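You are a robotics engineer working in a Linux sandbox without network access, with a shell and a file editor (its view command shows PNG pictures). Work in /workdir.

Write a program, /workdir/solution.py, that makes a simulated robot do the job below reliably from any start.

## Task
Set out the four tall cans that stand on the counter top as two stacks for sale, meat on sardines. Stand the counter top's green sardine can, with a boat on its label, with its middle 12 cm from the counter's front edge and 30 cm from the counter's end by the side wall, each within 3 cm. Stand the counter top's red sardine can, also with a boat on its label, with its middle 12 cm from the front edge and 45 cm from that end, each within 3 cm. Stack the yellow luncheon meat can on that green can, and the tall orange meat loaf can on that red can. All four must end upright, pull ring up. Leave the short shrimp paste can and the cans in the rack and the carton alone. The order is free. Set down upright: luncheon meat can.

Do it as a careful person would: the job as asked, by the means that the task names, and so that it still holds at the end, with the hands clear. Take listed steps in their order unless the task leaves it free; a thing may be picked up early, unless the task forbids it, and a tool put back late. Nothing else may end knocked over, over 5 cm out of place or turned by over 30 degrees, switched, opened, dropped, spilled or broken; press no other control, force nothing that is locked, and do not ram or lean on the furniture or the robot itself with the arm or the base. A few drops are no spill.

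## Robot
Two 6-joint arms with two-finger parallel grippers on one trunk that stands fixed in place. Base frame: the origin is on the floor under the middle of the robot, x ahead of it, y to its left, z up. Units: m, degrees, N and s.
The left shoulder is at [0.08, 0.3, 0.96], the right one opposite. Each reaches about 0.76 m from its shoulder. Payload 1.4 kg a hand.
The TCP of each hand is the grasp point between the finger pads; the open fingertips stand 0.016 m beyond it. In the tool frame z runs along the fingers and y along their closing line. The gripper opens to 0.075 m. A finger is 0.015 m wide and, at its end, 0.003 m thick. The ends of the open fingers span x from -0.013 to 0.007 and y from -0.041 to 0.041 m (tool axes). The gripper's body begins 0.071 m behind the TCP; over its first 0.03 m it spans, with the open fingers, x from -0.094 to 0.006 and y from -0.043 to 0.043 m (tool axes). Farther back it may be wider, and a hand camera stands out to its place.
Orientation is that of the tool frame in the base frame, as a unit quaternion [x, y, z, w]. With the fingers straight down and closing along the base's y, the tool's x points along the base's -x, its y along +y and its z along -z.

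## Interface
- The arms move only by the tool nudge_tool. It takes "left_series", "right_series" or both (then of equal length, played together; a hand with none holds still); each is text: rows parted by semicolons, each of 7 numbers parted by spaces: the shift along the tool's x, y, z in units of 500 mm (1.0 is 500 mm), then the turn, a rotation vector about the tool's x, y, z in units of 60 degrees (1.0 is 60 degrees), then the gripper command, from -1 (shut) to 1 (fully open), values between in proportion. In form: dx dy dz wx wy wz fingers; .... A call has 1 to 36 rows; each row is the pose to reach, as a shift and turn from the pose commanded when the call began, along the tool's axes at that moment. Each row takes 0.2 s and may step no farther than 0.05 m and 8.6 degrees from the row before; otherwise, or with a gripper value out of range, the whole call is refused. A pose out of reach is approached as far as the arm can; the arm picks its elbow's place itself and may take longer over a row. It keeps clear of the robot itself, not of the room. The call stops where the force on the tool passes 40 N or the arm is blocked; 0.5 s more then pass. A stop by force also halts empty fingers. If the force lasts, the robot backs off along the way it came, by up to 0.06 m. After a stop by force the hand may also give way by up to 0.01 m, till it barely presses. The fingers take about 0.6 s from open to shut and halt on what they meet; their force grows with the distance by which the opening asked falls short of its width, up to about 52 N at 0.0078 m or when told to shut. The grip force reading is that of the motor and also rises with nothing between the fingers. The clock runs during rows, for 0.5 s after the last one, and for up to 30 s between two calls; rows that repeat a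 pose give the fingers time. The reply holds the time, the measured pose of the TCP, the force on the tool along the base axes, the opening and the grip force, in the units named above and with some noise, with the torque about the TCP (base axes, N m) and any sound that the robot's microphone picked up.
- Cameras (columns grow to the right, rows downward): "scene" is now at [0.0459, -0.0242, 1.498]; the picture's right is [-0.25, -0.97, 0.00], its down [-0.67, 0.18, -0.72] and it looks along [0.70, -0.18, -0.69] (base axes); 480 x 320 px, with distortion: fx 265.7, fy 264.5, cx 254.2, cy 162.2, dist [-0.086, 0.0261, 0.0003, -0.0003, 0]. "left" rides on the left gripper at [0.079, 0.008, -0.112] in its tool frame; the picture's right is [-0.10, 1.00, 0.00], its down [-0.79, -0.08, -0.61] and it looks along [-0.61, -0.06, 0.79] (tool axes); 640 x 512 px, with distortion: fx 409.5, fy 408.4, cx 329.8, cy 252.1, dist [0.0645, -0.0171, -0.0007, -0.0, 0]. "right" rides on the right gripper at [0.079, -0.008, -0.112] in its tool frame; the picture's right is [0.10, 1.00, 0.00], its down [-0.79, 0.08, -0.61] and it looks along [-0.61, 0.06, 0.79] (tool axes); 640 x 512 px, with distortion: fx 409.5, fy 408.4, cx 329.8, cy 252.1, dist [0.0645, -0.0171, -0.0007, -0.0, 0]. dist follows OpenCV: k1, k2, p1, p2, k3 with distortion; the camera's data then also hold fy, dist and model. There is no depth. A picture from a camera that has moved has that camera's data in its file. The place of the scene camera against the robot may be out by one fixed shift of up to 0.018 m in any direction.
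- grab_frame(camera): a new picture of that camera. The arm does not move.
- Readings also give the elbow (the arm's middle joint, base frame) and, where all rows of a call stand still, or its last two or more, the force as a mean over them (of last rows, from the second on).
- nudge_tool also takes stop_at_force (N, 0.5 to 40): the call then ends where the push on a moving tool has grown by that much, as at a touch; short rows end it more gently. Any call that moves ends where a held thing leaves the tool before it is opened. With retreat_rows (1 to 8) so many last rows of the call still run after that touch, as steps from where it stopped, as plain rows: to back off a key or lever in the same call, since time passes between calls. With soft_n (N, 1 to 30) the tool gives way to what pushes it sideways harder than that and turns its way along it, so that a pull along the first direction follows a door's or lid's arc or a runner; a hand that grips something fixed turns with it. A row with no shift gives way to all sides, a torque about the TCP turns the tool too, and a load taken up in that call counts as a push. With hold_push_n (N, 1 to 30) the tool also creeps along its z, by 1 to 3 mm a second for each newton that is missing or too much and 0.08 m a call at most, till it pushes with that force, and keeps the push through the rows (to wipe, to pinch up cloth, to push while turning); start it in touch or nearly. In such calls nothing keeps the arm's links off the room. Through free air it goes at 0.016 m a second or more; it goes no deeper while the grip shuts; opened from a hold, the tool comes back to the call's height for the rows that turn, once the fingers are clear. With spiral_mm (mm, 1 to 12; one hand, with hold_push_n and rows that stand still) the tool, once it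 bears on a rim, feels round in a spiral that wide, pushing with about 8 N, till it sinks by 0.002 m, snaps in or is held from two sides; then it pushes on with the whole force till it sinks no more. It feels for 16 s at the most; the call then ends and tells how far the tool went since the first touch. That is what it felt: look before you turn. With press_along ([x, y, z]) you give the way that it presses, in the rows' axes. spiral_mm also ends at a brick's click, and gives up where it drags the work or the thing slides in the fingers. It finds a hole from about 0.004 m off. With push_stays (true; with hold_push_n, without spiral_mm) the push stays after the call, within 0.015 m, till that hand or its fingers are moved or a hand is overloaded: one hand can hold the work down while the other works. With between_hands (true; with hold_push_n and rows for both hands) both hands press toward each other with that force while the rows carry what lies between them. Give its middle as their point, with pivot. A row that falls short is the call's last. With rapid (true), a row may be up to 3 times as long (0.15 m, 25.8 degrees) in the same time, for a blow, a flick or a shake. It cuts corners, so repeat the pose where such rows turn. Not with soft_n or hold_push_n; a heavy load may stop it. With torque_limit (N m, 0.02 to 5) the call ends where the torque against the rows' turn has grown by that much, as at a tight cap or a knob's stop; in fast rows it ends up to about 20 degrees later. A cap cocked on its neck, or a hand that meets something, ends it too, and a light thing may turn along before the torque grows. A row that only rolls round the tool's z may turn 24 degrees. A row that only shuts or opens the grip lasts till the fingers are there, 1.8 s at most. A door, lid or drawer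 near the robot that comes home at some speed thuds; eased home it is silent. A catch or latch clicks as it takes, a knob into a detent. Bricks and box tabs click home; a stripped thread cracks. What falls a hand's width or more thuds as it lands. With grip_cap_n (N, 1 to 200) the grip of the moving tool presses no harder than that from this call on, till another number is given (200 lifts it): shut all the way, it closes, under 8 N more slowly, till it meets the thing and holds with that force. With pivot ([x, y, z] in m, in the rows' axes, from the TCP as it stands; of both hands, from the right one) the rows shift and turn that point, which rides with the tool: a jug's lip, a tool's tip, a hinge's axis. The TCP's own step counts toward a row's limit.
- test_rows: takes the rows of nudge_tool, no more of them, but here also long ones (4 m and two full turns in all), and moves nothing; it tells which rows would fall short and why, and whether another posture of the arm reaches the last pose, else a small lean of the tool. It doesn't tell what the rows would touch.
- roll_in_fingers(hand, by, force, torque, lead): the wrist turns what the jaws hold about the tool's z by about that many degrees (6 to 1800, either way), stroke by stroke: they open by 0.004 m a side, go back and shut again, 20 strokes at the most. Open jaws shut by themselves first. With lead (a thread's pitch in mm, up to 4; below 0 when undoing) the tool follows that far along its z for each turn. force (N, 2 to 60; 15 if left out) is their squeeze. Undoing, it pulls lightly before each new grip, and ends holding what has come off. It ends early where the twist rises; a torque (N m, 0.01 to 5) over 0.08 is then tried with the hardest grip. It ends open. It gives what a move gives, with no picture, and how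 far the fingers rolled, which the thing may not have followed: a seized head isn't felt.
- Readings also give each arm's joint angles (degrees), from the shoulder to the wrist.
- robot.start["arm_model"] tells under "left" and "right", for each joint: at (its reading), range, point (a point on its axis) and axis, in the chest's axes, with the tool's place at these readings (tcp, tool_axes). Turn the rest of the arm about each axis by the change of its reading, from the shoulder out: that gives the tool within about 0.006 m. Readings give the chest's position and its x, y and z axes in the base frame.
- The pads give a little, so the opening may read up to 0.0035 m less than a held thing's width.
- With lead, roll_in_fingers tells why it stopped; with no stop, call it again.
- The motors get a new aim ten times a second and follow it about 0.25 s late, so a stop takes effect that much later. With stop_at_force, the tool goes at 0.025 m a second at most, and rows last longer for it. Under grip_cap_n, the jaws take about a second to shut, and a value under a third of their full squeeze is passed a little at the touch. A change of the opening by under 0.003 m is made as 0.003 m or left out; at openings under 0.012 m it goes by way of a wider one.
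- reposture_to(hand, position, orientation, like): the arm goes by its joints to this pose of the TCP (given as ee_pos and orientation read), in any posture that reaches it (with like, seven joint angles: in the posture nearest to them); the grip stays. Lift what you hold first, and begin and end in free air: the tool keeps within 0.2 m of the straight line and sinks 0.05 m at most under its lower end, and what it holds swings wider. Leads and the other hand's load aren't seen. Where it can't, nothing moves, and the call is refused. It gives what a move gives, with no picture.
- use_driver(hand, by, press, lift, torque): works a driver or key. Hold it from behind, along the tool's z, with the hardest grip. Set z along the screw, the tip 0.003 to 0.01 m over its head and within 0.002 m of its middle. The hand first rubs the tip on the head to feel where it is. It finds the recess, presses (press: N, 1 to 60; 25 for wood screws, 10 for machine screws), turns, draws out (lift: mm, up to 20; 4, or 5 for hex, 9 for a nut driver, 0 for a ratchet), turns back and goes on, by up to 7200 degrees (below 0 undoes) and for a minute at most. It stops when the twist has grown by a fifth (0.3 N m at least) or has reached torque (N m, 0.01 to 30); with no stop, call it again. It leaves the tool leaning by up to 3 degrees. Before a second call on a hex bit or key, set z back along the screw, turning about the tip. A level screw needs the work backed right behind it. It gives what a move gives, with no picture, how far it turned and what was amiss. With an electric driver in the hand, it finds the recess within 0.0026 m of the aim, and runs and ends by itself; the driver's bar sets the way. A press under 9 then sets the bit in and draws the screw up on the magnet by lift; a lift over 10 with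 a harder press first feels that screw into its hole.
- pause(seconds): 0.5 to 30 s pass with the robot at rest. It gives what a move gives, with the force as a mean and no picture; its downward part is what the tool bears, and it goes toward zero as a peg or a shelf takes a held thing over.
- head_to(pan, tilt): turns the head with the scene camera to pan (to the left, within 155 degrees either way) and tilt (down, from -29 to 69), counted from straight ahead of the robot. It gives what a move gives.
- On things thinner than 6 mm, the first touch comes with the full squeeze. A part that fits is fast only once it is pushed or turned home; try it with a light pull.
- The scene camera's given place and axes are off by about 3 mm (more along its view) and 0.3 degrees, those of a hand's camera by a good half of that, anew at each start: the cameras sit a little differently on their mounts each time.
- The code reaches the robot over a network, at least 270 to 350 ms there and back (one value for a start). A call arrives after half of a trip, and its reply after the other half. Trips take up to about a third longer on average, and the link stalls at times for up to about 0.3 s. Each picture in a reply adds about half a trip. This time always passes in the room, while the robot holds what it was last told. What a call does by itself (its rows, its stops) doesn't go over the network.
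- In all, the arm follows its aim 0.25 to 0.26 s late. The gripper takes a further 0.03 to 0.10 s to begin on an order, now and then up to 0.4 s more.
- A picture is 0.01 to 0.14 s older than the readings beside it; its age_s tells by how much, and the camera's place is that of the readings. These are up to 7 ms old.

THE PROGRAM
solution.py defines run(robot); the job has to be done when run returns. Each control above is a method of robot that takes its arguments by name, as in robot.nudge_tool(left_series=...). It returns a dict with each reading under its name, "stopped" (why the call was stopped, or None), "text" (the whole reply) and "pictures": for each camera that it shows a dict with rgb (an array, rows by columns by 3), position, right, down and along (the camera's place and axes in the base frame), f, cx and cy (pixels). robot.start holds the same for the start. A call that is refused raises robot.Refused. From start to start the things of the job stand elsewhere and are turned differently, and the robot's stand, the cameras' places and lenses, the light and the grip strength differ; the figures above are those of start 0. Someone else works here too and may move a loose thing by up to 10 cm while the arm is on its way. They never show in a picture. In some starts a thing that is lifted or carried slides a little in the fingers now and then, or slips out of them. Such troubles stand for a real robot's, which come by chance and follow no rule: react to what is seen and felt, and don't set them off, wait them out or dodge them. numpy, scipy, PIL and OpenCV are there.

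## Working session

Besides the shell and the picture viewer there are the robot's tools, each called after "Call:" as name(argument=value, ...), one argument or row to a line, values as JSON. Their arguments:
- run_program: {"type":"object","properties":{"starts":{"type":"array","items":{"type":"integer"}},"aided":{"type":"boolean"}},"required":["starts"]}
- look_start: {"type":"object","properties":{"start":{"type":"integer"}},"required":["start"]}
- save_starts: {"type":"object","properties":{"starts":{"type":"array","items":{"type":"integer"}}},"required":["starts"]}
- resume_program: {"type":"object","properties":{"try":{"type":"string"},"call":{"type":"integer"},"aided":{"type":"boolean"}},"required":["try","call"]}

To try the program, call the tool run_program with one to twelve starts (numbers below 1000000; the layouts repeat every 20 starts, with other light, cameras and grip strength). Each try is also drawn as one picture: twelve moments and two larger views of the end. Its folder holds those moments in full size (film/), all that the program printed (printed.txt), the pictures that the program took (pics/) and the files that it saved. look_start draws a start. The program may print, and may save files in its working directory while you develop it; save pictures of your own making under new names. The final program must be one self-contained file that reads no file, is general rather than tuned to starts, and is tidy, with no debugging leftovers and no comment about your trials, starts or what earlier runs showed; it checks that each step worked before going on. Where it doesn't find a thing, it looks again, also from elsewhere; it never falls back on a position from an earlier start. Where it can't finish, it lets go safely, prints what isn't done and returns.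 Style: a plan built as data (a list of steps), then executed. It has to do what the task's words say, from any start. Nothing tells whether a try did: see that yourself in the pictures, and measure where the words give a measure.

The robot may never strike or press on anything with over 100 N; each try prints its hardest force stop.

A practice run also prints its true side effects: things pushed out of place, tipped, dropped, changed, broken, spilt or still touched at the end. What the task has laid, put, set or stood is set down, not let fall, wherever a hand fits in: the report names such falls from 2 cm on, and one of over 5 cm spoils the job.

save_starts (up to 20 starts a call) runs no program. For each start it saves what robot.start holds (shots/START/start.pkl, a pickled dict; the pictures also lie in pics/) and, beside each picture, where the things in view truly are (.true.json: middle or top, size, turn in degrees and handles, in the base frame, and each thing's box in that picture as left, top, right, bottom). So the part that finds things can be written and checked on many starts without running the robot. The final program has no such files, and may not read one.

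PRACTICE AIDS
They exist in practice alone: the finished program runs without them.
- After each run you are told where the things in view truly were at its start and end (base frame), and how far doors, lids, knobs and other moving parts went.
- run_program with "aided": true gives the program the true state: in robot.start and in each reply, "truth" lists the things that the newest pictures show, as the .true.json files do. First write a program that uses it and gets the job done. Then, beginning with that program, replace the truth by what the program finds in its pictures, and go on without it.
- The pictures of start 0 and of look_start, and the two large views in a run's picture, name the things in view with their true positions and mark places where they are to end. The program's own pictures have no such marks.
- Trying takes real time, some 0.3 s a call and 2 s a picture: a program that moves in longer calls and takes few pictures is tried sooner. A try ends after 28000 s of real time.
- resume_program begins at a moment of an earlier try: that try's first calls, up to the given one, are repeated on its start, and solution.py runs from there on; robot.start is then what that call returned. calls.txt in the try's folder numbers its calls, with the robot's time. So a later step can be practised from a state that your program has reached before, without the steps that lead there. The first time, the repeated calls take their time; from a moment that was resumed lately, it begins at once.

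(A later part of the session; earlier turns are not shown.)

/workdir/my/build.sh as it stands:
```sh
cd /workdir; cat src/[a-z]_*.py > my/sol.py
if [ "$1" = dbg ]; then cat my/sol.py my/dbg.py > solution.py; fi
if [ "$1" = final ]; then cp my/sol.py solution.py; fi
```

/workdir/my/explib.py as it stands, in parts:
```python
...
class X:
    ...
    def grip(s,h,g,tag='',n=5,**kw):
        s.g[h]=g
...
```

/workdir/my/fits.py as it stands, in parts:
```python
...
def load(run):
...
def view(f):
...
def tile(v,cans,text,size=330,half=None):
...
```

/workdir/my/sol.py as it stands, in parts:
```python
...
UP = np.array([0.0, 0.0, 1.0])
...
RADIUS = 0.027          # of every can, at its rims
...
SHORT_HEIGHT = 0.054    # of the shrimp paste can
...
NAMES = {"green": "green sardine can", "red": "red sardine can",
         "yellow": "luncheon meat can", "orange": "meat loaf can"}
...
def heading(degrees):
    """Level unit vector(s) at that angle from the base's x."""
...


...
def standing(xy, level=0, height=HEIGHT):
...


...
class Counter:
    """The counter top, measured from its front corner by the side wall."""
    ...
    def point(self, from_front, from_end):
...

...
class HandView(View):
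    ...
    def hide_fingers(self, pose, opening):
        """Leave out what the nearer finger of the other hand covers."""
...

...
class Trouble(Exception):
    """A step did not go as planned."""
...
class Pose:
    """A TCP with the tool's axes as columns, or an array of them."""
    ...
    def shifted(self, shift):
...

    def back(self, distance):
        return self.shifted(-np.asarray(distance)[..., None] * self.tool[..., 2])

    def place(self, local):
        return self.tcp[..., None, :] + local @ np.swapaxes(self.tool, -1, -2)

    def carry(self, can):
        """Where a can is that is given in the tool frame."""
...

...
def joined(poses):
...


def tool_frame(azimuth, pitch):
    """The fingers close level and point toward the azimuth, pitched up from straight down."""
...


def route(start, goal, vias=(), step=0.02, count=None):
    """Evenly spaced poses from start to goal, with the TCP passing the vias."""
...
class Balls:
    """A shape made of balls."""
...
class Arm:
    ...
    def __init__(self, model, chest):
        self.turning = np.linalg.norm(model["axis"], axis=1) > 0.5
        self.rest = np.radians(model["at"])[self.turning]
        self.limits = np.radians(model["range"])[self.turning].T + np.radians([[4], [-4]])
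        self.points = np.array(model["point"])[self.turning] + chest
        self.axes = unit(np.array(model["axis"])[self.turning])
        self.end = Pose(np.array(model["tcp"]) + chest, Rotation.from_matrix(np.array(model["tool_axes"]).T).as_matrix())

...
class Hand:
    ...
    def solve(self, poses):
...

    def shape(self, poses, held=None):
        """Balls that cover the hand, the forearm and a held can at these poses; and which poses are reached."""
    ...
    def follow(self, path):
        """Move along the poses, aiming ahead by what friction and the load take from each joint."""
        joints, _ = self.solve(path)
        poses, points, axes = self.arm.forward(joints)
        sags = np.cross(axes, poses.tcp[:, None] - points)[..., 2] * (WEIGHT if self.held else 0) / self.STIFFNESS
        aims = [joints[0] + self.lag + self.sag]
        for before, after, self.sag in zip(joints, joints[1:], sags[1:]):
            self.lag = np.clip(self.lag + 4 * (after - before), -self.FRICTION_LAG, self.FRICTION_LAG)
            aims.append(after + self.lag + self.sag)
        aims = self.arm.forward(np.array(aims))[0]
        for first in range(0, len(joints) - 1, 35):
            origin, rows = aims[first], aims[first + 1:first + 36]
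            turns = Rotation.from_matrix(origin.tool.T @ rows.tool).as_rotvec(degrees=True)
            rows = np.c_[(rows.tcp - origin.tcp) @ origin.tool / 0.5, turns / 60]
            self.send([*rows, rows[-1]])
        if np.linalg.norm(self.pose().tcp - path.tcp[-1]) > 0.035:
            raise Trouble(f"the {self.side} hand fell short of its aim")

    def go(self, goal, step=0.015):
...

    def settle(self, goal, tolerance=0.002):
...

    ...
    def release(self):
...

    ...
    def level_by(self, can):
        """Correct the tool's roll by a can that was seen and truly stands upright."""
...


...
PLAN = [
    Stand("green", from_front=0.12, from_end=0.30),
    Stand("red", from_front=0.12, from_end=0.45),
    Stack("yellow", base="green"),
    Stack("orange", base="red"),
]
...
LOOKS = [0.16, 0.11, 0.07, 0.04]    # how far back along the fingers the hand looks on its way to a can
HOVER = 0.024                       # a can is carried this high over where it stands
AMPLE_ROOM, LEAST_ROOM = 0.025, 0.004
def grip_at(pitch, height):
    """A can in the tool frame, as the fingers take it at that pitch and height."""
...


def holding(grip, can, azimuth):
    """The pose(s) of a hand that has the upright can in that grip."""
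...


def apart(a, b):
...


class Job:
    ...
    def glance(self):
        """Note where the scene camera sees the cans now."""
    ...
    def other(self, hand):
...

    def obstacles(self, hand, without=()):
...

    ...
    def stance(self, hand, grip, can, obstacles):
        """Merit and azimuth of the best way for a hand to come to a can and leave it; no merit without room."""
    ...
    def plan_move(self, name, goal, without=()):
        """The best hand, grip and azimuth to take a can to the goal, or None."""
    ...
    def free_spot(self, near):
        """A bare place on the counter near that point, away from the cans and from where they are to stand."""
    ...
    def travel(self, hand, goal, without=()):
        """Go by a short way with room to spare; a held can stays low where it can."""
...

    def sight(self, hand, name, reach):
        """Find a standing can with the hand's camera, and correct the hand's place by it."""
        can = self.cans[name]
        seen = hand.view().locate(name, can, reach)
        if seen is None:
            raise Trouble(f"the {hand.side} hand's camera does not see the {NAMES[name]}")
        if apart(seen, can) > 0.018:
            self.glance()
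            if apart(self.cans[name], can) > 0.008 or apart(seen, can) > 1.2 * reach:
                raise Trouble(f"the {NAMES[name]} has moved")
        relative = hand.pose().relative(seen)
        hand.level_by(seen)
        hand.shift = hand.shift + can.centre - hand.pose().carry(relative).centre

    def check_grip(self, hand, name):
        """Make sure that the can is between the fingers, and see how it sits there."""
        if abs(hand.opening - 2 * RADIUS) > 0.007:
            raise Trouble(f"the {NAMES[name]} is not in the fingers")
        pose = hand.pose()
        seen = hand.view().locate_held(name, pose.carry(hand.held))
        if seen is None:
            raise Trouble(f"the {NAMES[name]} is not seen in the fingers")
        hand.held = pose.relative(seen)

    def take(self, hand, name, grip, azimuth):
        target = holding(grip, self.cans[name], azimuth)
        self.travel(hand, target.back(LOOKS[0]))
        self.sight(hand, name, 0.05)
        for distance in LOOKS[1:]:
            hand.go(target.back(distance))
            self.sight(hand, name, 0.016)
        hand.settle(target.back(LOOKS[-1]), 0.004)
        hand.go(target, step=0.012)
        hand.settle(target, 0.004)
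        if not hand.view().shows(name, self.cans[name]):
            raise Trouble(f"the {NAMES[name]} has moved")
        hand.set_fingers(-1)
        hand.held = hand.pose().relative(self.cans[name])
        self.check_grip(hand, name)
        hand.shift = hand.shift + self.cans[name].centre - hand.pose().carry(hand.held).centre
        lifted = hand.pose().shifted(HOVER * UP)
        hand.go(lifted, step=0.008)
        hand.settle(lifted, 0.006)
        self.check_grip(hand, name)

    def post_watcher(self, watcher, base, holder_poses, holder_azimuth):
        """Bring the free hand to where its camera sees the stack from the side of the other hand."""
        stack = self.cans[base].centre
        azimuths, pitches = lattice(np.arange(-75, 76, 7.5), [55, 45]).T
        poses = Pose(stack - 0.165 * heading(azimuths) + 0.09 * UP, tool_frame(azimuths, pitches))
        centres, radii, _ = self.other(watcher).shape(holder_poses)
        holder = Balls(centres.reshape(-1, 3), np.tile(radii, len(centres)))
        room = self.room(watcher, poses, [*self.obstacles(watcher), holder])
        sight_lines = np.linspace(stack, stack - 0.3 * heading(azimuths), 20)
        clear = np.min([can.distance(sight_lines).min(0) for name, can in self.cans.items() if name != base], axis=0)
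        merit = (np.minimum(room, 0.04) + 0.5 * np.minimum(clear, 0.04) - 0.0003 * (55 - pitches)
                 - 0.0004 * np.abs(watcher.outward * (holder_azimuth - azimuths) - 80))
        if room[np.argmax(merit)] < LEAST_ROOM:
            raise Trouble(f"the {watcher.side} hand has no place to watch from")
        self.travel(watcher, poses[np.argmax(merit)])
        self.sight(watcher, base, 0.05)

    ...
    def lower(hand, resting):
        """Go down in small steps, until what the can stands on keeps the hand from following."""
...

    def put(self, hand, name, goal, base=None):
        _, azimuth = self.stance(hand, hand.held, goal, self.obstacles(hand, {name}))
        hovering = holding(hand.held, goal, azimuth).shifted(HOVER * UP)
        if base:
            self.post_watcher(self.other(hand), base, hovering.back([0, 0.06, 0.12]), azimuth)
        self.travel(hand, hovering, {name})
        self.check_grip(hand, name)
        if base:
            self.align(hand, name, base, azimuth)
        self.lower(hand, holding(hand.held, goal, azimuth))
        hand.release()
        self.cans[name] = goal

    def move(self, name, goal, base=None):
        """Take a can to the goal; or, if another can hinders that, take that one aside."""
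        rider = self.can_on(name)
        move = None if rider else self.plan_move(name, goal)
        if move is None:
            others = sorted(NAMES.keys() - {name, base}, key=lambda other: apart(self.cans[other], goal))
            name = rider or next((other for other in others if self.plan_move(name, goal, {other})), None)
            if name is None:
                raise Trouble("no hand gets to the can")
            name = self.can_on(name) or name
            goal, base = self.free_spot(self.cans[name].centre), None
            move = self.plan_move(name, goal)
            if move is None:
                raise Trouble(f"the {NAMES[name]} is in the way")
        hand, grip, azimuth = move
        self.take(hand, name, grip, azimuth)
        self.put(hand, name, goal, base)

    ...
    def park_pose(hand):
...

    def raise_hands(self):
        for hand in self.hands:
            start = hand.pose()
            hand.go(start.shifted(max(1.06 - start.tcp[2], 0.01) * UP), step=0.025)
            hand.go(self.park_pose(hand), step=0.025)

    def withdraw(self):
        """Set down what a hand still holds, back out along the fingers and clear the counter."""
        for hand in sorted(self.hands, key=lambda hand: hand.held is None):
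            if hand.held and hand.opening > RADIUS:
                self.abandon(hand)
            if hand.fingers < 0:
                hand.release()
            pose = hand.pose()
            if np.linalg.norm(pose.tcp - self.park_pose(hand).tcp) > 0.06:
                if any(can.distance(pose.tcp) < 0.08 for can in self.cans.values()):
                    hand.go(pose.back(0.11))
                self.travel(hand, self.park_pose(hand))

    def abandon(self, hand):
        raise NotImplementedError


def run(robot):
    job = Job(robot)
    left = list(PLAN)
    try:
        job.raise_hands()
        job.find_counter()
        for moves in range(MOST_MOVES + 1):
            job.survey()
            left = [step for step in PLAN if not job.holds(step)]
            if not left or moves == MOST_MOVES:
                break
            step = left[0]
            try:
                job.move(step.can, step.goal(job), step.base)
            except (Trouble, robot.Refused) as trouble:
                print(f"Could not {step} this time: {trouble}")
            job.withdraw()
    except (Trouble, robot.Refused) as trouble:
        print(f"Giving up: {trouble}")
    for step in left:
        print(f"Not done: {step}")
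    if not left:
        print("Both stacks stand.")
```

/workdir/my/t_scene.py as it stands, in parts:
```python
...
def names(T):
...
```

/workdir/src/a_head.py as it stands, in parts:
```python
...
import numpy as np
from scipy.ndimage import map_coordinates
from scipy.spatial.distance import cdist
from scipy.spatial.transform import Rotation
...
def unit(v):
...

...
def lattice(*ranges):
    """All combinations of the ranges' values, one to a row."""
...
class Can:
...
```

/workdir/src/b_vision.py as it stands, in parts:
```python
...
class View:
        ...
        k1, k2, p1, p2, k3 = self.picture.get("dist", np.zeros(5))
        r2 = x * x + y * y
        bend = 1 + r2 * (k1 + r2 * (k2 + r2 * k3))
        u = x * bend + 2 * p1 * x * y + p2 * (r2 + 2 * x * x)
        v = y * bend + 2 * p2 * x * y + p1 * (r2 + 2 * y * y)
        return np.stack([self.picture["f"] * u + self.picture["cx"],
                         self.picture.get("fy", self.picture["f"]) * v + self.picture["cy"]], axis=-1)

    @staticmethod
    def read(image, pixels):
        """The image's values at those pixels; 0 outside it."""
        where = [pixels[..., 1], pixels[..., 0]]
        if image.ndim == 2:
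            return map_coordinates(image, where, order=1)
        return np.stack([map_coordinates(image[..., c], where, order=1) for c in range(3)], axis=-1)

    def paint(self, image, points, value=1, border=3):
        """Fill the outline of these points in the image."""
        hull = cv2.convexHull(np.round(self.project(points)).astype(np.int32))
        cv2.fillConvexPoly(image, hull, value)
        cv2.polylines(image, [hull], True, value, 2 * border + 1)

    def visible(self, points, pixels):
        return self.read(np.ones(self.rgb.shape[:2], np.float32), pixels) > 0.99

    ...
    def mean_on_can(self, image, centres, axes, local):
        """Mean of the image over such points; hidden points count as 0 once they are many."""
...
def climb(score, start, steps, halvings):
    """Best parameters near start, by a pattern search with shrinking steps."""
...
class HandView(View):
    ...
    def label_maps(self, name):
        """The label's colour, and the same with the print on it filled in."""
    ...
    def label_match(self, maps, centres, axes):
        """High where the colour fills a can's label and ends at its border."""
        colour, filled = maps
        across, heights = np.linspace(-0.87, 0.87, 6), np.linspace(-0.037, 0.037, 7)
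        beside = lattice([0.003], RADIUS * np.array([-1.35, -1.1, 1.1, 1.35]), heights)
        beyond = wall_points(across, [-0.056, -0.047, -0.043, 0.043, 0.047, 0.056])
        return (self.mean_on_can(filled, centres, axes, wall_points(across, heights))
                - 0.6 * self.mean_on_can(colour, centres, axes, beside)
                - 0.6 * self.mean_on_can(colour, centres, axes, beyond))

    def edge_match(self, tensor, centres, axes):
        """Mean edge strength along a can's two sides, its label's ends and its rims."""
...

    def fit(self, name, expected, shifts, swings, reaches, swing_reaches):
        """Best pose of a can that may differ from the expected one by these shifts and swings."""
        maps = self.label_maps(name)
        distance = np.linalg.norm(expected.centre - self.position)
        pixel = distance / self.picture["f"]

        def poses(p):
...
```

View /workdir/my/a.png

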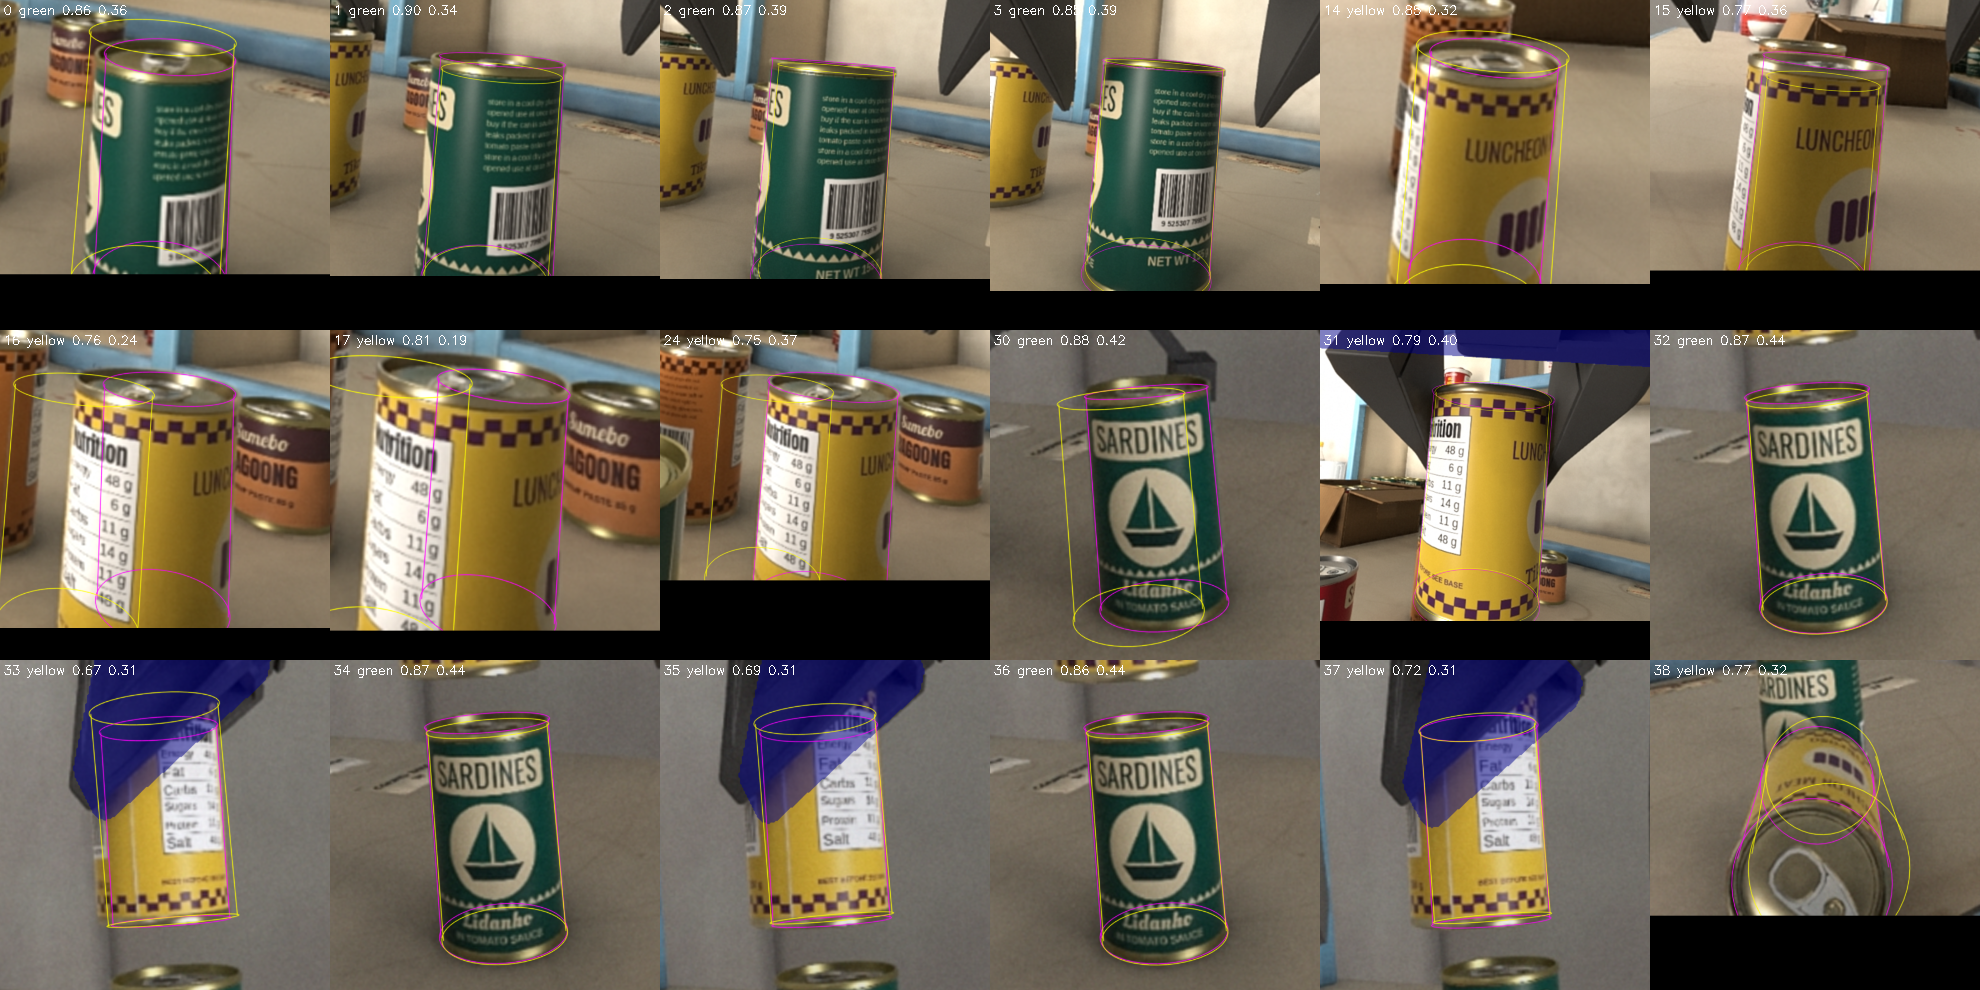

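```bash
cd /workdir && python - <<'EOF'
s=open('src/b_vision.py').read()
old=s[s.index("    @staticmethod\n    def read(image, pixels):"):s.index("    def paint(self, image")]
new='''    @staticmethod
    def read(image, pixels):
        """The image's values at those pixels; 0 outside it."""
        count = pixels.size // 2
        sheet = np.resize(pixels.astype(np.float32), (count // 1024 + 1, 1024, 2))
        values = cv2.remap(np.asarray(image, np.float32), sheet, None, cv2.INTER_LINEAR)
        return values.reshape(-1, *image.shape[2:])[:count].reshape(pixels.shape[:-1] + image.shape[2:])

'''
s=s.replace(old,new)
old=s[s.index("    def fit(self, name, expected"):]
new='''    def fit(self, name, expected, shifts, swings, doubts):
        """Best pose of a can that may be off by three shifts (depth first) and two swings, each within its doubt."""
        maps, doubts = self.label_maps(name), np.array(doubts)
        distance = np.linalg.norm(expected.centre - self.position)
        pixel = distance / self.picture["f"]

        def poses(p):
            turn = Rotation.from_rotvec(p[:, 3:] @ swings, degrees=True)
            return expected.centre + p[:, :3] @ shifts, turn.apply(expected.axis)

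        def surprise(p):
            return 0.008 * ((p / doubts) ** 2).sum(-1)

        def by_colour(p):
            return self.label_match(maps, *poses(p)) - surprise(p)

        def by_edges(tensor):
            return lambda p: self.edge_match(tensor, *poses(p)) + 0.3 * self.label_match(maps, *poses(p)) - surprise(p)

        def grid(spans, steps):
            return lattice(*[step * np.arange(-round(span / step), round(span / step) + 1)
                             for span, step in zip(spans, steps)])

        trials = grid(3 * doubts * [0, 1, 1, 0.7, 0], (1, 0.003, 0.003, 7, 1))
        start = trials[np.argmax(by_colour(trials))]
        trials = start + grid(np.minimum(2.5 * doubts, (0.04, 0.006, 0.008, 4, 0)),
                              (0.025 * distance, 2 * pixel, 2 * pixel, 2, 1))
        values = by_edges(self.coarse_edges)(trials)
        steps = np.array([0.008 * distance, pixel, pixel, 0.8, 2])
        results = []
        for _ in range(4):
            start = trials[np.argmax(values)]
            values[(np.abs(trials - start)[:, :3] < (0.03 * distance, 0.003, 0.002)).all(-1)] = -1
            start, _ = climb(by_edges(self.coarse_edges), start, steps, 1)
            results.append(climb(by_edges(self.fine_edges), start, steps / 2, 3))
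        centres, axes = poses(max(results, key=lambda result: result[1])[0][None])
        self.last = Can(centres[0], axes[0]), self.label_match(maps, centres, axes)[0], self.edge_match(self.fine_edges, centres, axes)[0]
        sure = self.label_match(maps, centres, axes)[0] > 0.45 and self.edge_match(self.fine_edges, centres, axes)[0] > 0.25
        return Can(centres[0], axes[0]) if sure else None

    def shows(self, name, can):
        """Whether that can is still about there."""
        centres = can.centre + lattice(*[[-0.004, 0, 0.004]] * 3)
        return self.label_match(self.label_maps(name), centres, can.axis).max() > 0.5

    def locate(self, name, expected, doubt):
        """The can of that colour, if it is where it is expected or a few times that doubt away."""
        along = unit(expected.centre - self.position)
        side = unit(np.cross(expected.axis, along))
        return self.fit(name, expected, np.array([along, side, np.cross(along, side)]), np.array([along, side]),
                        (0.7 * doubt, doubt, doubt, 3, 2.5))

    def locate_held(self, name, expected):
        """The can between the shut fingers, where it can only slide and swing in their plane."""
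        closing = self.tool[:, 1]
        centre = expected.centre - closing * ((expected.centre - self.tcp) @ closing)
        axis = unit(expected.axis - closing * (expected.axis @ closing))
        along = unit(np.cross(closing, np.cross(centre - self.position, closing)))
        return self.fit(name, Can(centre, axis), np.array([along, closing, np.cross(along, closing)]),
                        np.array([closing, along]), (0.005, 0.001, 0.009, 7, 0.5))
'''
s=s.replace(old,new)
s=s.replace("- 0.6 * self.mean_on_can(colour, centres, axes, beside)","- 0.6 * self.mean_on_can(filled, centres, axes, beside)")
open('src/b_vision.py','w').write(s)
s=open('src/a_head.py').read()
s=s.replace("from scipy.ndimage import map_coordinates\n","")
open('src/a_head.py','w').write(s)
EOF
sh my/build.sh
cat > my/refit.py <<'EOF'
import sys; sys.path.insert(0,'my')
from fits import *
np.set_printoptions(precision=1,suppress=True,linewidth=180)
F=load('006_start4'); ims=[]
for i,f in enumerate(F[:38]):
    v=view(f); t0=time.time(); e=Can(*f['expected'])
    held=f['opening']<0.06
    if not held: e=Can(f['true'][f['name']]+[-0.005,0,0] if i in (33,35,37) else e.centre,e.axis)
    r=v.locate_held(f['name'],e) if held else v.locate(f['name'],e,0.016 if f['args'][2][0]>0.03 else 0.006)
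    c,ql,qe=v.last
    print(i,f['name'],r is not None,'vs true',(c.centre-f['true'][f['name']])*1000,'old',(f['found'][0]-f['true'][f['name']])*1000,'q %.2f %.2f'%(ql,qe),'%.1fs'%(time.time()-t0))
    if i in (0,1,2,14,15,16,17,18,30,33,35,37): ims.append(tile(v,[(c,(255,0,255))],str(i)))
sheet(ims)
EOF
python my/refit.py
```

```text
0 green True vs true [ 7.9  1.4 -9.1] old [ 28.4  11.3 -15.4] q 0.80 0.38 0.5s
1 green True vs true [-4.7 -4.2  5. ] old [-11.9  -7.8   6.4] q 0.77 0.32 0.5s
2 green True vs true [-6.9 -3.7  1.6] old [-12.5  -6.2   2.7] q 0.89 0.35 0.6s
3 green True vs true [-6.4 -3.7 -0.5] old [-6.8 -3.8 -0.5] q 0.84 0.40 0.8s
4 green True vs true [-3.7 -3.2  1.2] old [-3.5 -3.2  1.1] q 0.85 0.40 0.9s
5 green True vs true [-3.2 -2.9  1.3] old [-3.2 -2.9  1.3] q 0.86 0.42 0.8s
6 green True vs true [-2.7 -4.1  0.8] old [-2.6 -4.1  0.8] q 0.86 0.40 0.7s
7 red True vs true [  0.  -11.8  10.8] old [  0.3 -11.9  10.6] q 0.92 0.37 0.5s
8 red True vs true [-6.8  2.1 -2.1] old [-7.   2.2 -2. ] q 0.90 0.36 0.5s
9 red True vs true [-8.3  1.4 -0.5] old [-9.8  2.4 -0.4] q 0.87 0.36 0.6s
10 red True vs true [-7.5  1.  -1.6] old [-7.6  0.9 -1.6] q 0.91 0.37 0.6s
11 red True vs true [-7.7  2.2 -0.5] old [-7.8  2.2 -0.5] q 0.89 0.38 0.7s
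12 red True vs true [-6.5  2.5  1. ] old [-6.6  2.5  1. ] q 0.89 0.40 0.8s
13 red True vs true [-7.2  1.1 -0.3] old [-7.3  1.  -0.3] q 0.89 0.39 0.7s
14 yellow True vs true [-7.9  1.2 -2.6] old [  6.1  42.3 -14. ] q 0.80 0.35 0.5s
15 yellow True vs true [-8.1  3.   4.8] old [ -9.9 -21.7  11.4] q 0.71 0.28 0.4s
16 yellow True vs true [ -4.7 -33.5   8.7] old [37.2 -9.  -1.8] q 0.75 0.32 0.6s
17 yellow True vs true [ -4.9 -33.2   8.4] old [ 73.8  16.  -16.2] q 0.63 0.31 0.4s
18 yellow False vs true [ 18.9 -20.5   3. ] old [36.6 -9.3 -2.6] q 0.64 0.22 0.5s
19 yellow True vs true [ -4.4 -33.3   8.3] old [ 56.    3.3 -12.2] q 0.58 0.31 0.5s
20 yellow True vs true [ -4.5 -33.3   8.2] old [43.  -5.8 -2.7] q 0.60 0.31 0.5s
21 yellow True vs true [ -4.8 -33.4   8.4] old [ 70.7   1.9 -21.8] q 0.66 0.32 0.5s
22 yellow True vs true [ -4.2 -32.7   8.1] old [ 90.   27.7 -34.6] q 0.62 0.31 0.6s
23 yellow True vs true [ -4.9 -33.3   8.3] old [ 39.1 -26.1  -4.8] q 0.66 0.31 0.6s
24 yellow True vs true [ -5.2 -33.2   7.7] old [-13.9 -43.3  10.6] q 0.76 0.31 0.6s
25 yellow True vs true [-4.8 -3.4  0.8] old [-4.8 -3.4  0.8] q 0.77 0.38 0.4s
26 yellow True vs true [-7.1  0.4  1.4] old [-7.1  0.4  1.4] q 0.79 0.39 0.4s
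27 yellow True vs true [-5.  -1.6 -0.5] old [-4.9 -1.6 -0.5] q 0.75 0.39 0.7s
28 yellow True vs true [-6.2 -2.   1.3] old [-6.2 -2.   1.4] q 0.78 0.39 0.8s
29 yellow True vs true [-5.2 -1.4  1.1] old [-5.2 -1.4  1.1] q 0.79 0.40 0.8s
30 green True vs true [-12.2  -8.4   3.8] old [ -8.7 -13.1   0.4] q 0.86 0.42 0.5s
31 yellow True vs true [-4.8 -4.6 -0.3] old [-4.8 -4.6 -0.3] q 0.79 0.40 1.0s
32 green True vs true [-3.1 -2.   2.7] old [-7.3  4.1  3.1] q 0.82 0.46 0.3s
33 yellow True vs true [-6.1  1.6  2.1] old [  8.4 -24.4   0.8] q 0.70 0.29 0.3s
34 green True vs true [-3.9 -0.5 -0.1] old [-7.   3.9  3.1] q 0.88 0.44 0.3s
35 yellow True vs true [-5.9  4.5  0.9] old [ 15.3 -33.3  -1. ] q 0.63 0.28 0.4s
36 green True vs true [-3.7 -0.7 -0.1] old [-6.8  3.7  3. ] q 0.88 0.45 0.3s
37 yellow True vs true [-4.4  2.7  0.8] old [ 12.8 -28.4  -0.7] q 0.67 0.26 0.4s
```

```bash
cd /workdir && python - <<'EOF'
s=open('src/c_arm.py').read()
old=s[s.index("    def back(self, distance):"):s.index("    def place(self, local):")]
new='''    def back(self, distance):
        """Drawn back along the fingers, and tilted so that the hand's camera keeps in view what was between them."""
        tilt = Rotation.from_rotvec([0, 160 * distance, 0], degrees=True).as_matrix()
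        return Pose(self.tcp - distance * self.tool[..., 2], self.tool @ tilt)

'''
s=s.replace(old,new)
s=s.replace("np.radians([[4], [-4]])","np.radians([[2], [-2]])")
s=s.replace('''        joints, _ = self.solve(path)
        poses, points, axes''','''        joints, _ = self.solve(path)
        poses, points, axes''')
open('src/c_arm.py','w').write(s)

s=open('src/d_job.py').read()
old=s[s.index("    def sight(self, hand, name, reach):"):s.index("    def check_grip(")]
new='''    def sight(self, hand, name, doubt):
        """Find a standing can with the hand's camera, and correct the hand's place by it."""
        can = self.cans[name]
        seen = hand.view().locate(name, can, doubt)
        if seen is None:
            raise Trouble(f"the {hand.side} hand's camera does not see the {NAMES[name]}")
        if apart(seen, can) > 0.016:
            self.glance()
            if apart(self.cans[name], can) > 0.008 or apart(seen, can) > 3.5 * doubt:
                raise Trouble(f"the {NAMES[name]} has moved")
        relative = hand.pose().relative(seen)
        hand.level_by(seen)
        hand.shift = hand.shift + can.centre - hand.pose().carry(relative).centre

'''
s=s.replace(old,new)
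s=s.replace("self.sight(hand, name, 0.05)","self.sight(hand, name, 0.016)").replace("self.sight(hand, name, 0.016)\n        hand.settle","self.sight(hand, name, 0.006)\n        hand.settle")
old=s[s.index("    def post_watcher("):s.index("    @staticmethod\n    def lower(")]
new='''    def watching_posts(self, watcher, base, hovering, holder_azimuth):
        """Two poses from which the free hand's camera sees the stack; the second is square to the other hand."""
        stack = self.cans[base].centre
        azimuths = np.arange(-80, 81, 5.0)
        poses = Pose(stack - 0.165 * heading(azimuths) + 0.095 * UP, tool_frame(azimuths, 52))
        centres, radii, _ = self.other(watcher).shape(joined([hovering.back(d) for d in (0, 0.06, 0.12)]))
        holder = Balls(centres.reshape(-1, 3), np.tile(radii, len(centres)))
        room = self.room(watcher, poses, [*self.obstacles(watcher), holder])
        sight_lines = np.linspace(stack, stack - 0.3 * heading(azimuths), 20)
        clear = np.min([can.distance(sight_lines).min(0) for name, can in self.cans.items() if name != base], axis=0)
        merit = np.where(room > LEAST_ROOM, np.minimum(room, 0.03) + np.minimum(clear, 0.04), -np.inf)
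        aside = watcher.outward * (holder_azimuth - azimuths)
        pairs = (merit[:, None] + merit + 0.001 * np.minimum(np.abs(aside[:, None] - aside), 40)
                 - 0.0002 * np.abs(aside - 90) - 0.0001 * np.abs(aside[:, None] - 70))
        if not np.isfinite(pairs.max()):
            raise Trouble(f"the {watcher.side} hand has no place to watch from")
        return [poses[index] for index in np.unravel_index(np.argmax(pairs), pairs.shape)]

    def watch(self, hand, name, base):
        """How far the held can's foot is from where the hand takes it to be, and the weights of that finding."""
        view, under = self.other(hand).view(), self.cans[base]
        seen_under = view.locate(base, under, 0.007)
        if seen_under is None:
            raise Trouble(f"the {NAMES[base]} is not seen where it stood")
        pose = hand.pose().shifted(seen_under.top - under.top)
        believed = pose.carry(hand.held)
        view.hide_fingers(pose, hand.opening)
        seen = view.locate(name, believed, 0.006)
        if seen is None:
            raise Trouble(f"the {NAMES[name]} is not seen over the {NAMES[base]}")
        sight = unit(seen.foot - view.position)
        return seen.foot - believed.foot, np.eye(3) - 0.98 * np.outer(sight, sight)

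    def align(self, hand, name, base, hovering, second_post):
        """Bring the held can right over the base, by what the other hand sees from two sides."""
        hand.settle(hovering)
        findings = [self.watch(hand, name, base)]
        self.travel(self.other(hand), second_post)
        for _ in range(4):
            findings.append(self.watch(hand, name, base))
            error = np.linalg.solve(0.02 * np.eye(3) + sum(weights for _, weights in findings),
                                    sum(weights @ offset for offset, weights in findings))
            hand.shift = hand.shift + error
            if np.linalg.norm(error) > 0.025:
                break
            if np.linalg.norm(error[:2]) < 0.003:
                return
            hand.settle(hovering)
            findings = []
        raise Trouble(f"the {NAMES[name]} could not be brought over the {NAMES[base]}")

'''
s=s.replace(old,new)
old=s[s.index("    def put(self, hand, name, goal, base=None):"):s.index("    def move(self, name, goal")]
new='''    def put(self, hand, name, goal, base=None):
        _, azimuth = self.stance(hand, hand.held, goal, self.obstacles(hand, {name}))
        hovering = holding(hand.held, goal, azimuth).shifted(HOVER * UP)
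        if base:
            posts = self.watching_posts(self.other(hand), base, hovering, azimuth)
            self.travel(self.other(hand), posts[0])
            self.sight(self.other(hand), base, 0.016)
        self.travel(hand, hovering, {name})
        self.check_grip(hand, name)
        resting = holding(hand.held, goal, azimuth)
        if base:
            self.align(hand, name, base, resting.shifted(HOVER * UP), posts[1])
        self.lower(hand, resting)
        hand.release()
        self.cans[name] = goal
        hand.go(hand.pose().back(0.11))

'''
s=s.replace(old,new)
old=s[s.index("    def raise_hands(self):"):s.index("def run(robot):")]
new='''    def raise_hands(self):
        for hand in self.hands:
            start = hand.pose()
            if start.tcp[2] < 0.98:
                hand.go(start.shifted((1.0 - start.tcp[2]) * UP), step=0.025)
            hand.go(self.park_pose(hand), step=0.02)

    def withdraw(self, name):
        """Set down that can if a hand still holds it, back out along the fingers and clear the counter."""
        for hand in sorted(self.hands, key=lambda hand: hand.held is None):
            if hand.held and hand.opening > RADIUS:
                self.abandon(hand, name)
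            if hand.fingers < 0:
                hand.release()
            pose = hand.pose()
            if np.linalg.norm(pose.tcp - self.park_pose(hand).tcp) > 0.06:
                if any(can.distance(pose.tcp) < 0.06 for can in self.cans.values()):
                    hand.go(pose.back(0.11))
                self.travel(hand, self.park_pose(hand))

    def abandon(self, hand, name):
        """Stand a held can at a free spot."""
        self.cans.pop(name)
        goal = self.free_spot(hand.pose().tcp)
        _, azimuth = self.stance(hand, hand.held, goal, self.obstacles(hand))
        resting = holding(hand.held, goal, azimuth)
        self.travel(hand, resting.shifted(HOVER * UP))
        self.lower(hand, resting)
        hand.release()
        self.cans[name] = goal


'''
s=s.replace(old,new)
s=s.replace("job.withdraw()","job.withdraw(step.can)")
open('src/d_job.py','w').write(s)
EOF
sh my/build.sh dbg; python my/t_plan.py | cut -c1-150; python - <<'EOF'
import sys; sys.path.insert(0,'/workdir/my')
from sol import *
import pickle
seen=set()
for s in range(20):
    class R: start=pickle.load(open(f'/workdir/shots/{s}/start.pkl','rb'))
    J=Job(R)
    for h in J.hands:
        p=h.pose(); key=(h.side,)+tuple(np.round(p.tcp,1))
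        if key in seen: continue
        seen.add(key)
        a=p.shifted(max(1.0-p.tcp[2],0)*UP)
        path=joined([route(p,a,step=0.025),route(a,J.park_pose(h),step=0.02)])
        q,ok=h.solve(path); c,r,_=h.shape(path)
        print(s,h.side,p.tcp,ok.all(),np.degrees(np.abs(np.diff(q,axis=0)).max()).round(1),'lowest',(c[...,2]-r).min(1)[-14:].round(3))
print(Pose(np.zeros(3),tool_frame(0,55)).back(0.16).tool[:,2])
EOF
```

```text
 0 [0.7 0.2]| r p55 az  30 25 ->  30 25| l p55 az -38  7 -> -30 25| r p62 az  38 15 ->  30 25| l p62 az -30  4 -> -30 25 2.6s
 1 [0.6 0.3]| r p55 az  30 25 ->  30 25| l p55 az -30 25 -> -30 25| r p62 az  60 13 ->  30 25| NONE 2.4s
 2 [0.6 0.2]| r p55 az  30 25 ->  30 25| l p55 az -30 25 -> -30 25| r p62 az  60 13 ->  30 25| l p68 az -75  4 -> -30 25 1.8s
 3 [0.6 0.3]| r p55 az  30 25 ->  30 25| l p55 az -30 25 -> -30 25| r p62 az  38 11 ->  30 25| l p62 az -45 14 -> -30 25 1.5s
 4 [0.6 0.2]| r p55 az  30 25 ->  30 25| l p55 az -38 24 -> -30 25| r p62 az  52 13 ->  30 25| l p62 az -38 15 -> -30 25 2.2s
 5 [0.6 0.2]| r p55 az  30 25 ->  30 25| l p55 az -30 25 -> -30 25| r p62 az  45  8 ->  30 25| l p62 az -30  4 -> -30 25 2.0s
 6 [0.7 0.3]| r p55 az  30 25 ->  30 25| l p55 az -30 25 -> -30 25| r p62 az  38 15 ->  30 25| l p62 az -30 15 -> -30 25 1.7s
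 7 [0.6 0.2]| r p55 az  30 25 ->  30 25| l p55 az -30 25 -> -30 25| r p62 az  38 14 ->  30 25| l p62 az -38  7 -> -30 25 1.7s
 8 [0.6 0.2]| r p55 az  45 24 ->  30 25| l p55 az -30 25 -> -30 25| r p62 az  60 12 ->  30 25| l p62 az -60 13 -> -30 25 1.7s
 9 [0.6 0.2]| r p55 az  30 25 ->  30 25| l p55 az -30 25 -> -30 25| r p62 az  45 14 ->  30 25| l p62 az -30 11 -> -30 25 1.7s
10 [0.6 0.3]| r p55 az  30 25 ->  30 25| l p55 az -30 25 -> -30 25| r p62 az  68 10 ->  30 25| l p62 az -60 13 -> -30 25 1.6s
11 [0.6 0.2]| r p55 az  30 25 ->  30 25| l p55 az -30 25 -> -30 25| r p62 az  30  5 ->  30 25| l p62 az -38 15 -> -30 25 1.6s
12 [0.6 0.3]| r p55 az  30 25 ->  30 25| l p55 az -30 25 -> -30 25| l p62 az -30 12 -> -30 25| l p62 az -38 13 -> -30 25 1.6s
13 [0.6 0.2]| r p55 az  30 25 ->  30 25| l p55 az -30 25 -> -30 25| r p62 az  45 11 ->  30 25| l p62 az -68  9 -> -30 25 1.8s
14 [0.6 0.2]| r p55 az  30 25 ->  30 25| l p55 az -30 24 -> -30 25| r p62 az  60 13 ->  30 25| NONE 2.1s
15 [0.6 0.2]| r p55 az  30 25 ->  30 25| l p55 az -30 25 -> -30 25| r p62 az  38 15 ->  30 25| l p62 az -38 15 -> -30 25 2.2s
16 [0.7 0.2]| r p55 az  30 25 ->  30 25| l p55 az -45 24 -> -30 25| r p62 az  38 12 ->  30 25| l p62 az -30  4 -> -30 25 1.8s
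17 [0.6 0.3]| r p55 az  45 24 ->  30 25| l p55 az -30 25 -> -30 25| r p62 az  68  7 ->  30 25| l p62 az -30  7 -> -30 25 1.5s
18 [0.6 0.2]| r p55 az  30 25 ->  30 25| l p55 az -30 25 -> -30 25| r p62 az  45  7 ->  30 25| l p62 az -30 15 -> -30 25 1.6s
19 [0.6 0.2]| r p55 az  52 23 ->  30 25| l p55 az -30 25 -> -30 25| r p62 az  30 15 ->  30 25| l p62 az -38 15 -> -30 25 1.8s
0 left [0.3061 0.298  0.8851] True 5.3 lowest [0.983 0.992 1.001 1.011 1.02  1.03  1.04  1.049 1.059 1.069 1.079 1.089
 1.094 1.093]
0 right [ 0.3068 -0.3021  0.8844] True 5.4 lowest [0.983 0.992 1.002 1.011 1.021 1.03  1.04  1.05  1.059 1.069 1.079 1.089
 1.094 1.093]
1 left [0.2407 0.4633 1.0346] False 4.3 lowest [1.017 1.024 1.031 1.038 1.045 1.052 1.059 1.066 1.073 1.08  1.087 1.094
 1.097 1.093]
1 right [ 0.3784 -0.4072  0.8845] True 6.2 lowest [0.983 0.992 1.002 1.011 1.02  1.03  1.04  1.049 1.059 1.069 1.079 1.089
 1.095 1.093]
2 left [0.3055 0.3016 1.0329] False 3.6 lowest [1.016 1.023 1.029 1.036 1.043 1.05  1.057 1.065 1.072 1.079 1.086 1.094
 1.097 1.093]
2 right [ 0.2381 -0.4614  1.0338] False 4.3 lowest [1.017 1.023 1.03  1.037 1.044 1.051 1.058 1.065 1.072 1.079 1.087 1.094
 1.097 1.093]
[ 0.49090375  0.         -0.87121381]
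```

```bash
cd /workdir && cat > my/t_lane.py <<'EOF'
import sys,time,json; sys.path.insert(0,'my')
from sol import *
from t_scene import names
import pickle
np.set_printoptions(linewidth=200,suppress=True,precision=0)
s=int(sys.argv[1])
class R: start=pickle.load(open(f'shots/{s}/start.pkl','rb'))
T=json.load(open(f'shots/{s}/pics/000_scene.true.json'))['things']
fl=[t for t in T if 'front flap' in t['name']]; ct=[t for t in T if t['name']=='counter top']
c=np.array(ct[0]['top'][:2]) if ct else np.array(fl[0]['centre'][:2])-[0.023,0.25]
J=Job(R); J.counter=Counter(np.r_[c-[0.282,0.618],0.92],np.array([1.,0,0]),np.array([0,1.,0]))
for h in J.hands:
    p=J.park_pose(h); h.readings[h.side+'_ee_pos']=p.tcp; h.readings[h.side+'_orientation']=Rotation.from_matrix(p.tool).as_quat()
J.cans={k:standing(t['centre']) for k,t in names(T).items()}
for st in PLAN[:2]: J.cans[st.can]=st.goal(J)
h=J.hands[1]; az=np.arange(0,76,7.5); print(az, J.cans['yellow'])
for g in ((55,.014),(45,0.014)):
  P=holding(grip_at(*g),J.cans['yellow'],az)
  for d in (0,0.02,0.04,0.07,0.11,0.16):
    print(g,d,J.room(h,P.back(d),J.obstacles(h,{'yellow'}))*1000, np.degrees(h.solve(P.back(d))[0][5]))
EOF
python my/t_lane.py 4
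```

```text
[ 0.  8. 15. 22. 30. 38. 45. 52. 60. 68. 75.] Can(centre=array([ 1., -0.,  1.]), axis=array([0., 0., 1.]), height=0.0875)
(55, 0.014) 0 [-12. -26. -34. -27. -13.   3.  20.  28.  26.  24.  25.] [25. 34. 76. 16. 80. -7.]
(55, 0.014) 0.02 [ -1. -13. -17. -13.  -2.  13.  25.  22.  21.  22.  26.] [24. 32. 74. 23. 80. -8.]
(55, 0.014) 0.04 [13.  3. -0.  3. 12. 25. 25. 23. 22. 24. 27.] [24. 31. 71. 30. 80. -9.]
(55, 0.014) 0.07 [   31.    37.    35.    37.    32.    28.    26.    26.    28.    32. -1000.] [ 24.  29.  67.  41.  81. -10.]
(55, 0.014) 0.11 [   24.    28.    34.    28.    24.    22.    23.    26.    31. -1000. -1000.] [ 23.  29.  59.  55.  81. -11.]
(55, 0.014) 0.16 [-1000.    47.    48.    47.    47.    47.    47. -1000. -1000. -1000. -1000.] [ 23.  32.  45.  75.  83. -13.]
(45, 0.014) 0 [  -13.   -28.   -31.   -28.   -14.     2.    19.    35.    33.    30. -1000.] [25. 43. 55. 38. 81. -9.]
(45, 0.014) 0.02 [    1.    -7.    -8.    -7.     1.    13.    28.    34.    32. -1000. -1000.] [25. 43. 49. 46. 82. -9.]
(45, 0.014) 0.04 [   24.    18.    16.    18.    23.    33.    39.    35. -1000. -1000. -1000.] [ 25.  45.  42.  55.  82. -10.]
(45, 0.014) 0.07 [-1000. -1000.    54.    51.    45.    42. -1000. -1000. -1000. -1000. -1000.] [ 25.  51.  23.  73.  83. -11.]
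(45, 0.014) 0.11 [-1000. -1000. -1000. -1000. -1000. -1000. -1000. -1000. -1000. -1000. -1000.] [ 25.  56.   5.  86.  84. -11.]
(45, 0.014) 0.16 [-1000. -1000. -1000. -1000. -1000. -1000. -1000. -1000. -1000. -1000. -1000.] [ 24.  38.  32.  78.  86. -12.]
```

```bash
cd /workdir && cat > my/t_lanes.py <<'EOF'
import sys,time,json; sys.path.insert(0,'my')
from sol import *
import sol
from t_scene import names
import pickle
np.set_printoptions(linewidth=200,suppress=True,precision=1)
def setup(s):
    class R: start=pickle.load(open(f'shots/{s}/start.pkl','rb'))
    T=json.load(open(f'shots/{s}/pics/000_scene.true.json'))['things']
    fl=[t for t in T if 'front flap' in t['name']]; ct=[t for t in T if t['name']=='counter top']
    c=np.array(ct[0]['top'][:2]) if ct else np.array(fl[0]['centre'][:2])-[0.023,0.25]
    J=Job(R); J.counter=Counter(np.r_[c-[0.282,0.618],0.92],np.array([1.,0,0]),np.array([0,1.,0]))
    for h in J.hands:
        p=J.park_pose(h); h.readings[h.side+'_ee_pos']=p.tcp; h.readings[h.side+'_orientation']=Rotation.from_matrix(p.tool).as_quat()
    J.cans={k:standing(t['centre']) for k,t in names(T).items()}; J.cans['short']=standing(J.counter.point(0.40,0.38),height=SHORT_HEIGHT)
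    return J
if __name__=='__main__':
  for sink,tl in ((0,0),(0,100),(0.09,80),(0.17,60),(0.26,30),(0.3,0)):
    def back(self,d):
        return Pose(self.tcp-d*(self.tool[...,2]-sink*self.tool[...,0]),self.tool@Rotation.from_rotvec([0,tl*d,0],degrees=True).as_matrix())
    Pose.back=back
    mg=[]
    for d in LOOKS:
        P=holding(grip_at(55,0.014),standing([0,0]),0.).back(d); l=(np.array([-0.027,0,0.92])-P.tcp)@P.tool-[0.079,0,-0.112]
        mg.append(31.1-np.degrees(np.arctan2(l@[0.79,0,0.61],l@[-0.61,0,0.79])))
    M=[];Pt=[]
    for s in range(20):
        J=setup(s)
        for st in PLAN:
            g=st.goal(J)
            if st.base:
                m=J.plan_move(st.can,g)
                if m is None: M.append(-10)
                else: h,grip,az=m; M.append(J.stance(h,grip,J.cans[st.can],J.obstacles(h,{st.can}))[0]*1000); Pt.append(round(np.degrees(np.arctan2(-grip.axis[0],-grip.axis[2]))))
            J.cans[st.can]=g
    print(sink,tl,np.array(mg),'merit',np.percentile(M,[0,10,25,50]),np.unique(Pt,return_counts=True))
EOF
python my/t_lanes.py
```

```text
0 0 [-3.7 -3.1 -2.4 -1.6] merit [ 7.2 16.5 19.1 21.7] (array([45, 55, 62]), array([21, 18,  1]))
0 100 [ 5.6  2.3  0.3 -0.5] merit [ 8.   9.1 12.4 17. ] (array([55, 62]), array([39,  1]))
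0.09 80 [6.5 3.6 1.6 0.5] merit [ 4.6  6.1  9.5 15.1] (array([55, 62]), array([36,  4]))
0.17 60 [7.2 4.6 2.7 1.4] merit [ 4.2 11.7 14.6 17.4] (array([45, 55, 62, 68]), array([20, 18,  1,  1]))
0.26 30 [7.3 5.5 3.8 2.4] merit [ 4.2  7.   9.9 15.2] (array([45, 55, 62, 68]), array([ 6, 29,  4,  1]))
0.3 0 [5.9 5.  3.9 2.6] merit [ 2.9  6.3  9.3 14.9] (array([45, 55, 62, 68]), array([ 4, 30,  5,  1]))
```

```bash
cd /workdir && python - <<'EOF'
s=open('src/c_arm.py').read()
old=s[s.index("    def back(self, distance):"):s.index("    def place(self, local):")]
new='''    def back(self, distance):
        """Drawn back along the fingers, and tilted so that the hand's camera keeps in view what was between them."""
        tilt = Rotation.from_rotvec([0, 60 * distance, 0], degrees=True).as_matrix()
        return Pose(self.tcp + distance * self.tool @ [0.14, 0, -1], self.tool @ tilt)

'''
s=s.replace(old,new)
s=s.replace("np.radians([[2], [-2]])","np.radians([[1], [-1]])")
open('src/c_arm.py','w').write(s)
EOF
sh my/build.sh dbg; python my/t_plan.py | cut -c1-150
```

```text
 0 [0.7 0.2]| r p55 az  30 25 ->  30 25| l p55 az -60 14 -> -30 25| r p55 az  38 15 ->  30 25| l p45 az -38  7 -> -30 25 1.5s
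 1 [0.6 0.3]| r p55 az  30 25 ->  30 25| l p55 az -30 25 -> -30 25| r p55 az  68 17 ->  30 25| l p45 az -38 14 -> -30 25 1.6s
 2 [0.6 0.2]| r p55 az  30 25 ->  30 25| l p55 az -30 25 -> -30 25| r p45 az  45 24 ->  30 25| l p45 az -30 15 -> -30 25 1.5s
 3 [0.6 0.3]| r p55 az  30 25 ->  30 25| l p55 az -30 25 -> -30 25| r p55 az  75 15 ->  30 25| l p55 az -68 22 -> -30 25 1.6s
 4 [0.6 0.2]| r p55 az  30 25 ->  30 25| l p55 az -38 24 -> -30 25| r p55 az  68 15 ->  30 25| l p55 az -60 23 -> -30 25 1.6s
 5 [0.6 0.2]| r p55 az  30 25 ->  30 25| l p55 az -30 25 -> -30 25| r p45 az  52 18 ->  30 25| l p45 az -30 15 -> -30 25 1.5s
 6 [0.7 0.3]| r p55 az  30 25 ->  30 25| l p55 az -30 25 -> -30 25| r p62 az  45 13 ->  30 25| l p55 az -52 23 -> -30 25 1.5s
 7 [0.6 0.2]| r p55 az  30 25 ->  30 25| l p55 az -30 25 -> -30 25| r p55 az  68 22 ->  30 25| l p45 az -45 17 -> -30 25 1.4s
 8 [0.6 0.2]| r p55 az  45 24 ->  30 25| l p55 az -30 25 -> -30 25| r p45 az  38 22 ->  30 25| l p45 az -38 24 -> -30 25 1.4s
 9 [0.6 0.2]| r p55 az  30 25 ->  30 25| l p55 az -30 25 -> -30 25| r p55 az  68 22 ->  30 25| l p45 az -38 20 -> -30 25 1.3s
10 [0.6 0.3]| r p55 az  30 25 ->  30 25| l p55 az -30 25 -> -30 25| r p45 az  38 18 ->  30 25| l p45 az -45 23 -> -30 25 1.3s
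11 [0.6 0.2]| r p55 az  30 25 ->  30 25| l p55 az -30 25 -> -30 25| r p45 az  30 16 ->  30 25| l p55 az -68 22 -> -30 25 1.4s
12 [0.6 0.3]| r p55 az  30 25 ->  30 25| l p55 az -30 25 -> -30 25| l p45 az -30 18 -> -30 25| l p45 az -45 23 -> -30 25 1.4s
13 [0.6 0.2]| r p55 az  30 25 ->  30 25| l p55 az -30 25 -> -30 25| r p45 az  45 21 ->  30 25| l p45 az -38 18 -> -30 25 1.4s
14 [0.6 0.2]| r p55 az  30 25 ->  30 25| l p55 az -30 24 -> -30 25| r p45 az  38 23 ->  30 25| l p45 az -38 14 -> -30 25 1.4s
15 [0.6 0.2]| r p55 az  30 25 ->  30 25| l p55 az -30 25 -> -30 25| r p55 az  52 23 ->  30 25| l p55 az -52 23 -> -30 25 1.4s
16 [0.7 0.2]| r p55 az  30 25 ->  30 25| l p55 az -45 24 -> -30 25| r p55 az  45 12 ->  30 25| l p68 az -75  4 -> -30 25 1.4s
17 [0.6 0.3]| r p55 az  45 24 ->  30 25| l p55 az -30 25 -> -30 25| r p45 az  38 17 ->  30 25| l p45 az -30 18 -> -30 25 1.4s
18 [0.6 0.2]| r p55 az  30 25 ->  30 25| l p55 az -30 25 -> -30 25| r p45 az  52 17 ->  30 25| l p55 az -60 23 -> -30 25 1.3s
19 [0.6 0.2]| r p55 az  52 23 ->  30 25| l p55 az -30 25 -> -30 25| r p55 az  52 23 ->  30 25| l p55 az -52 23 -> -30 25 1.3s
```

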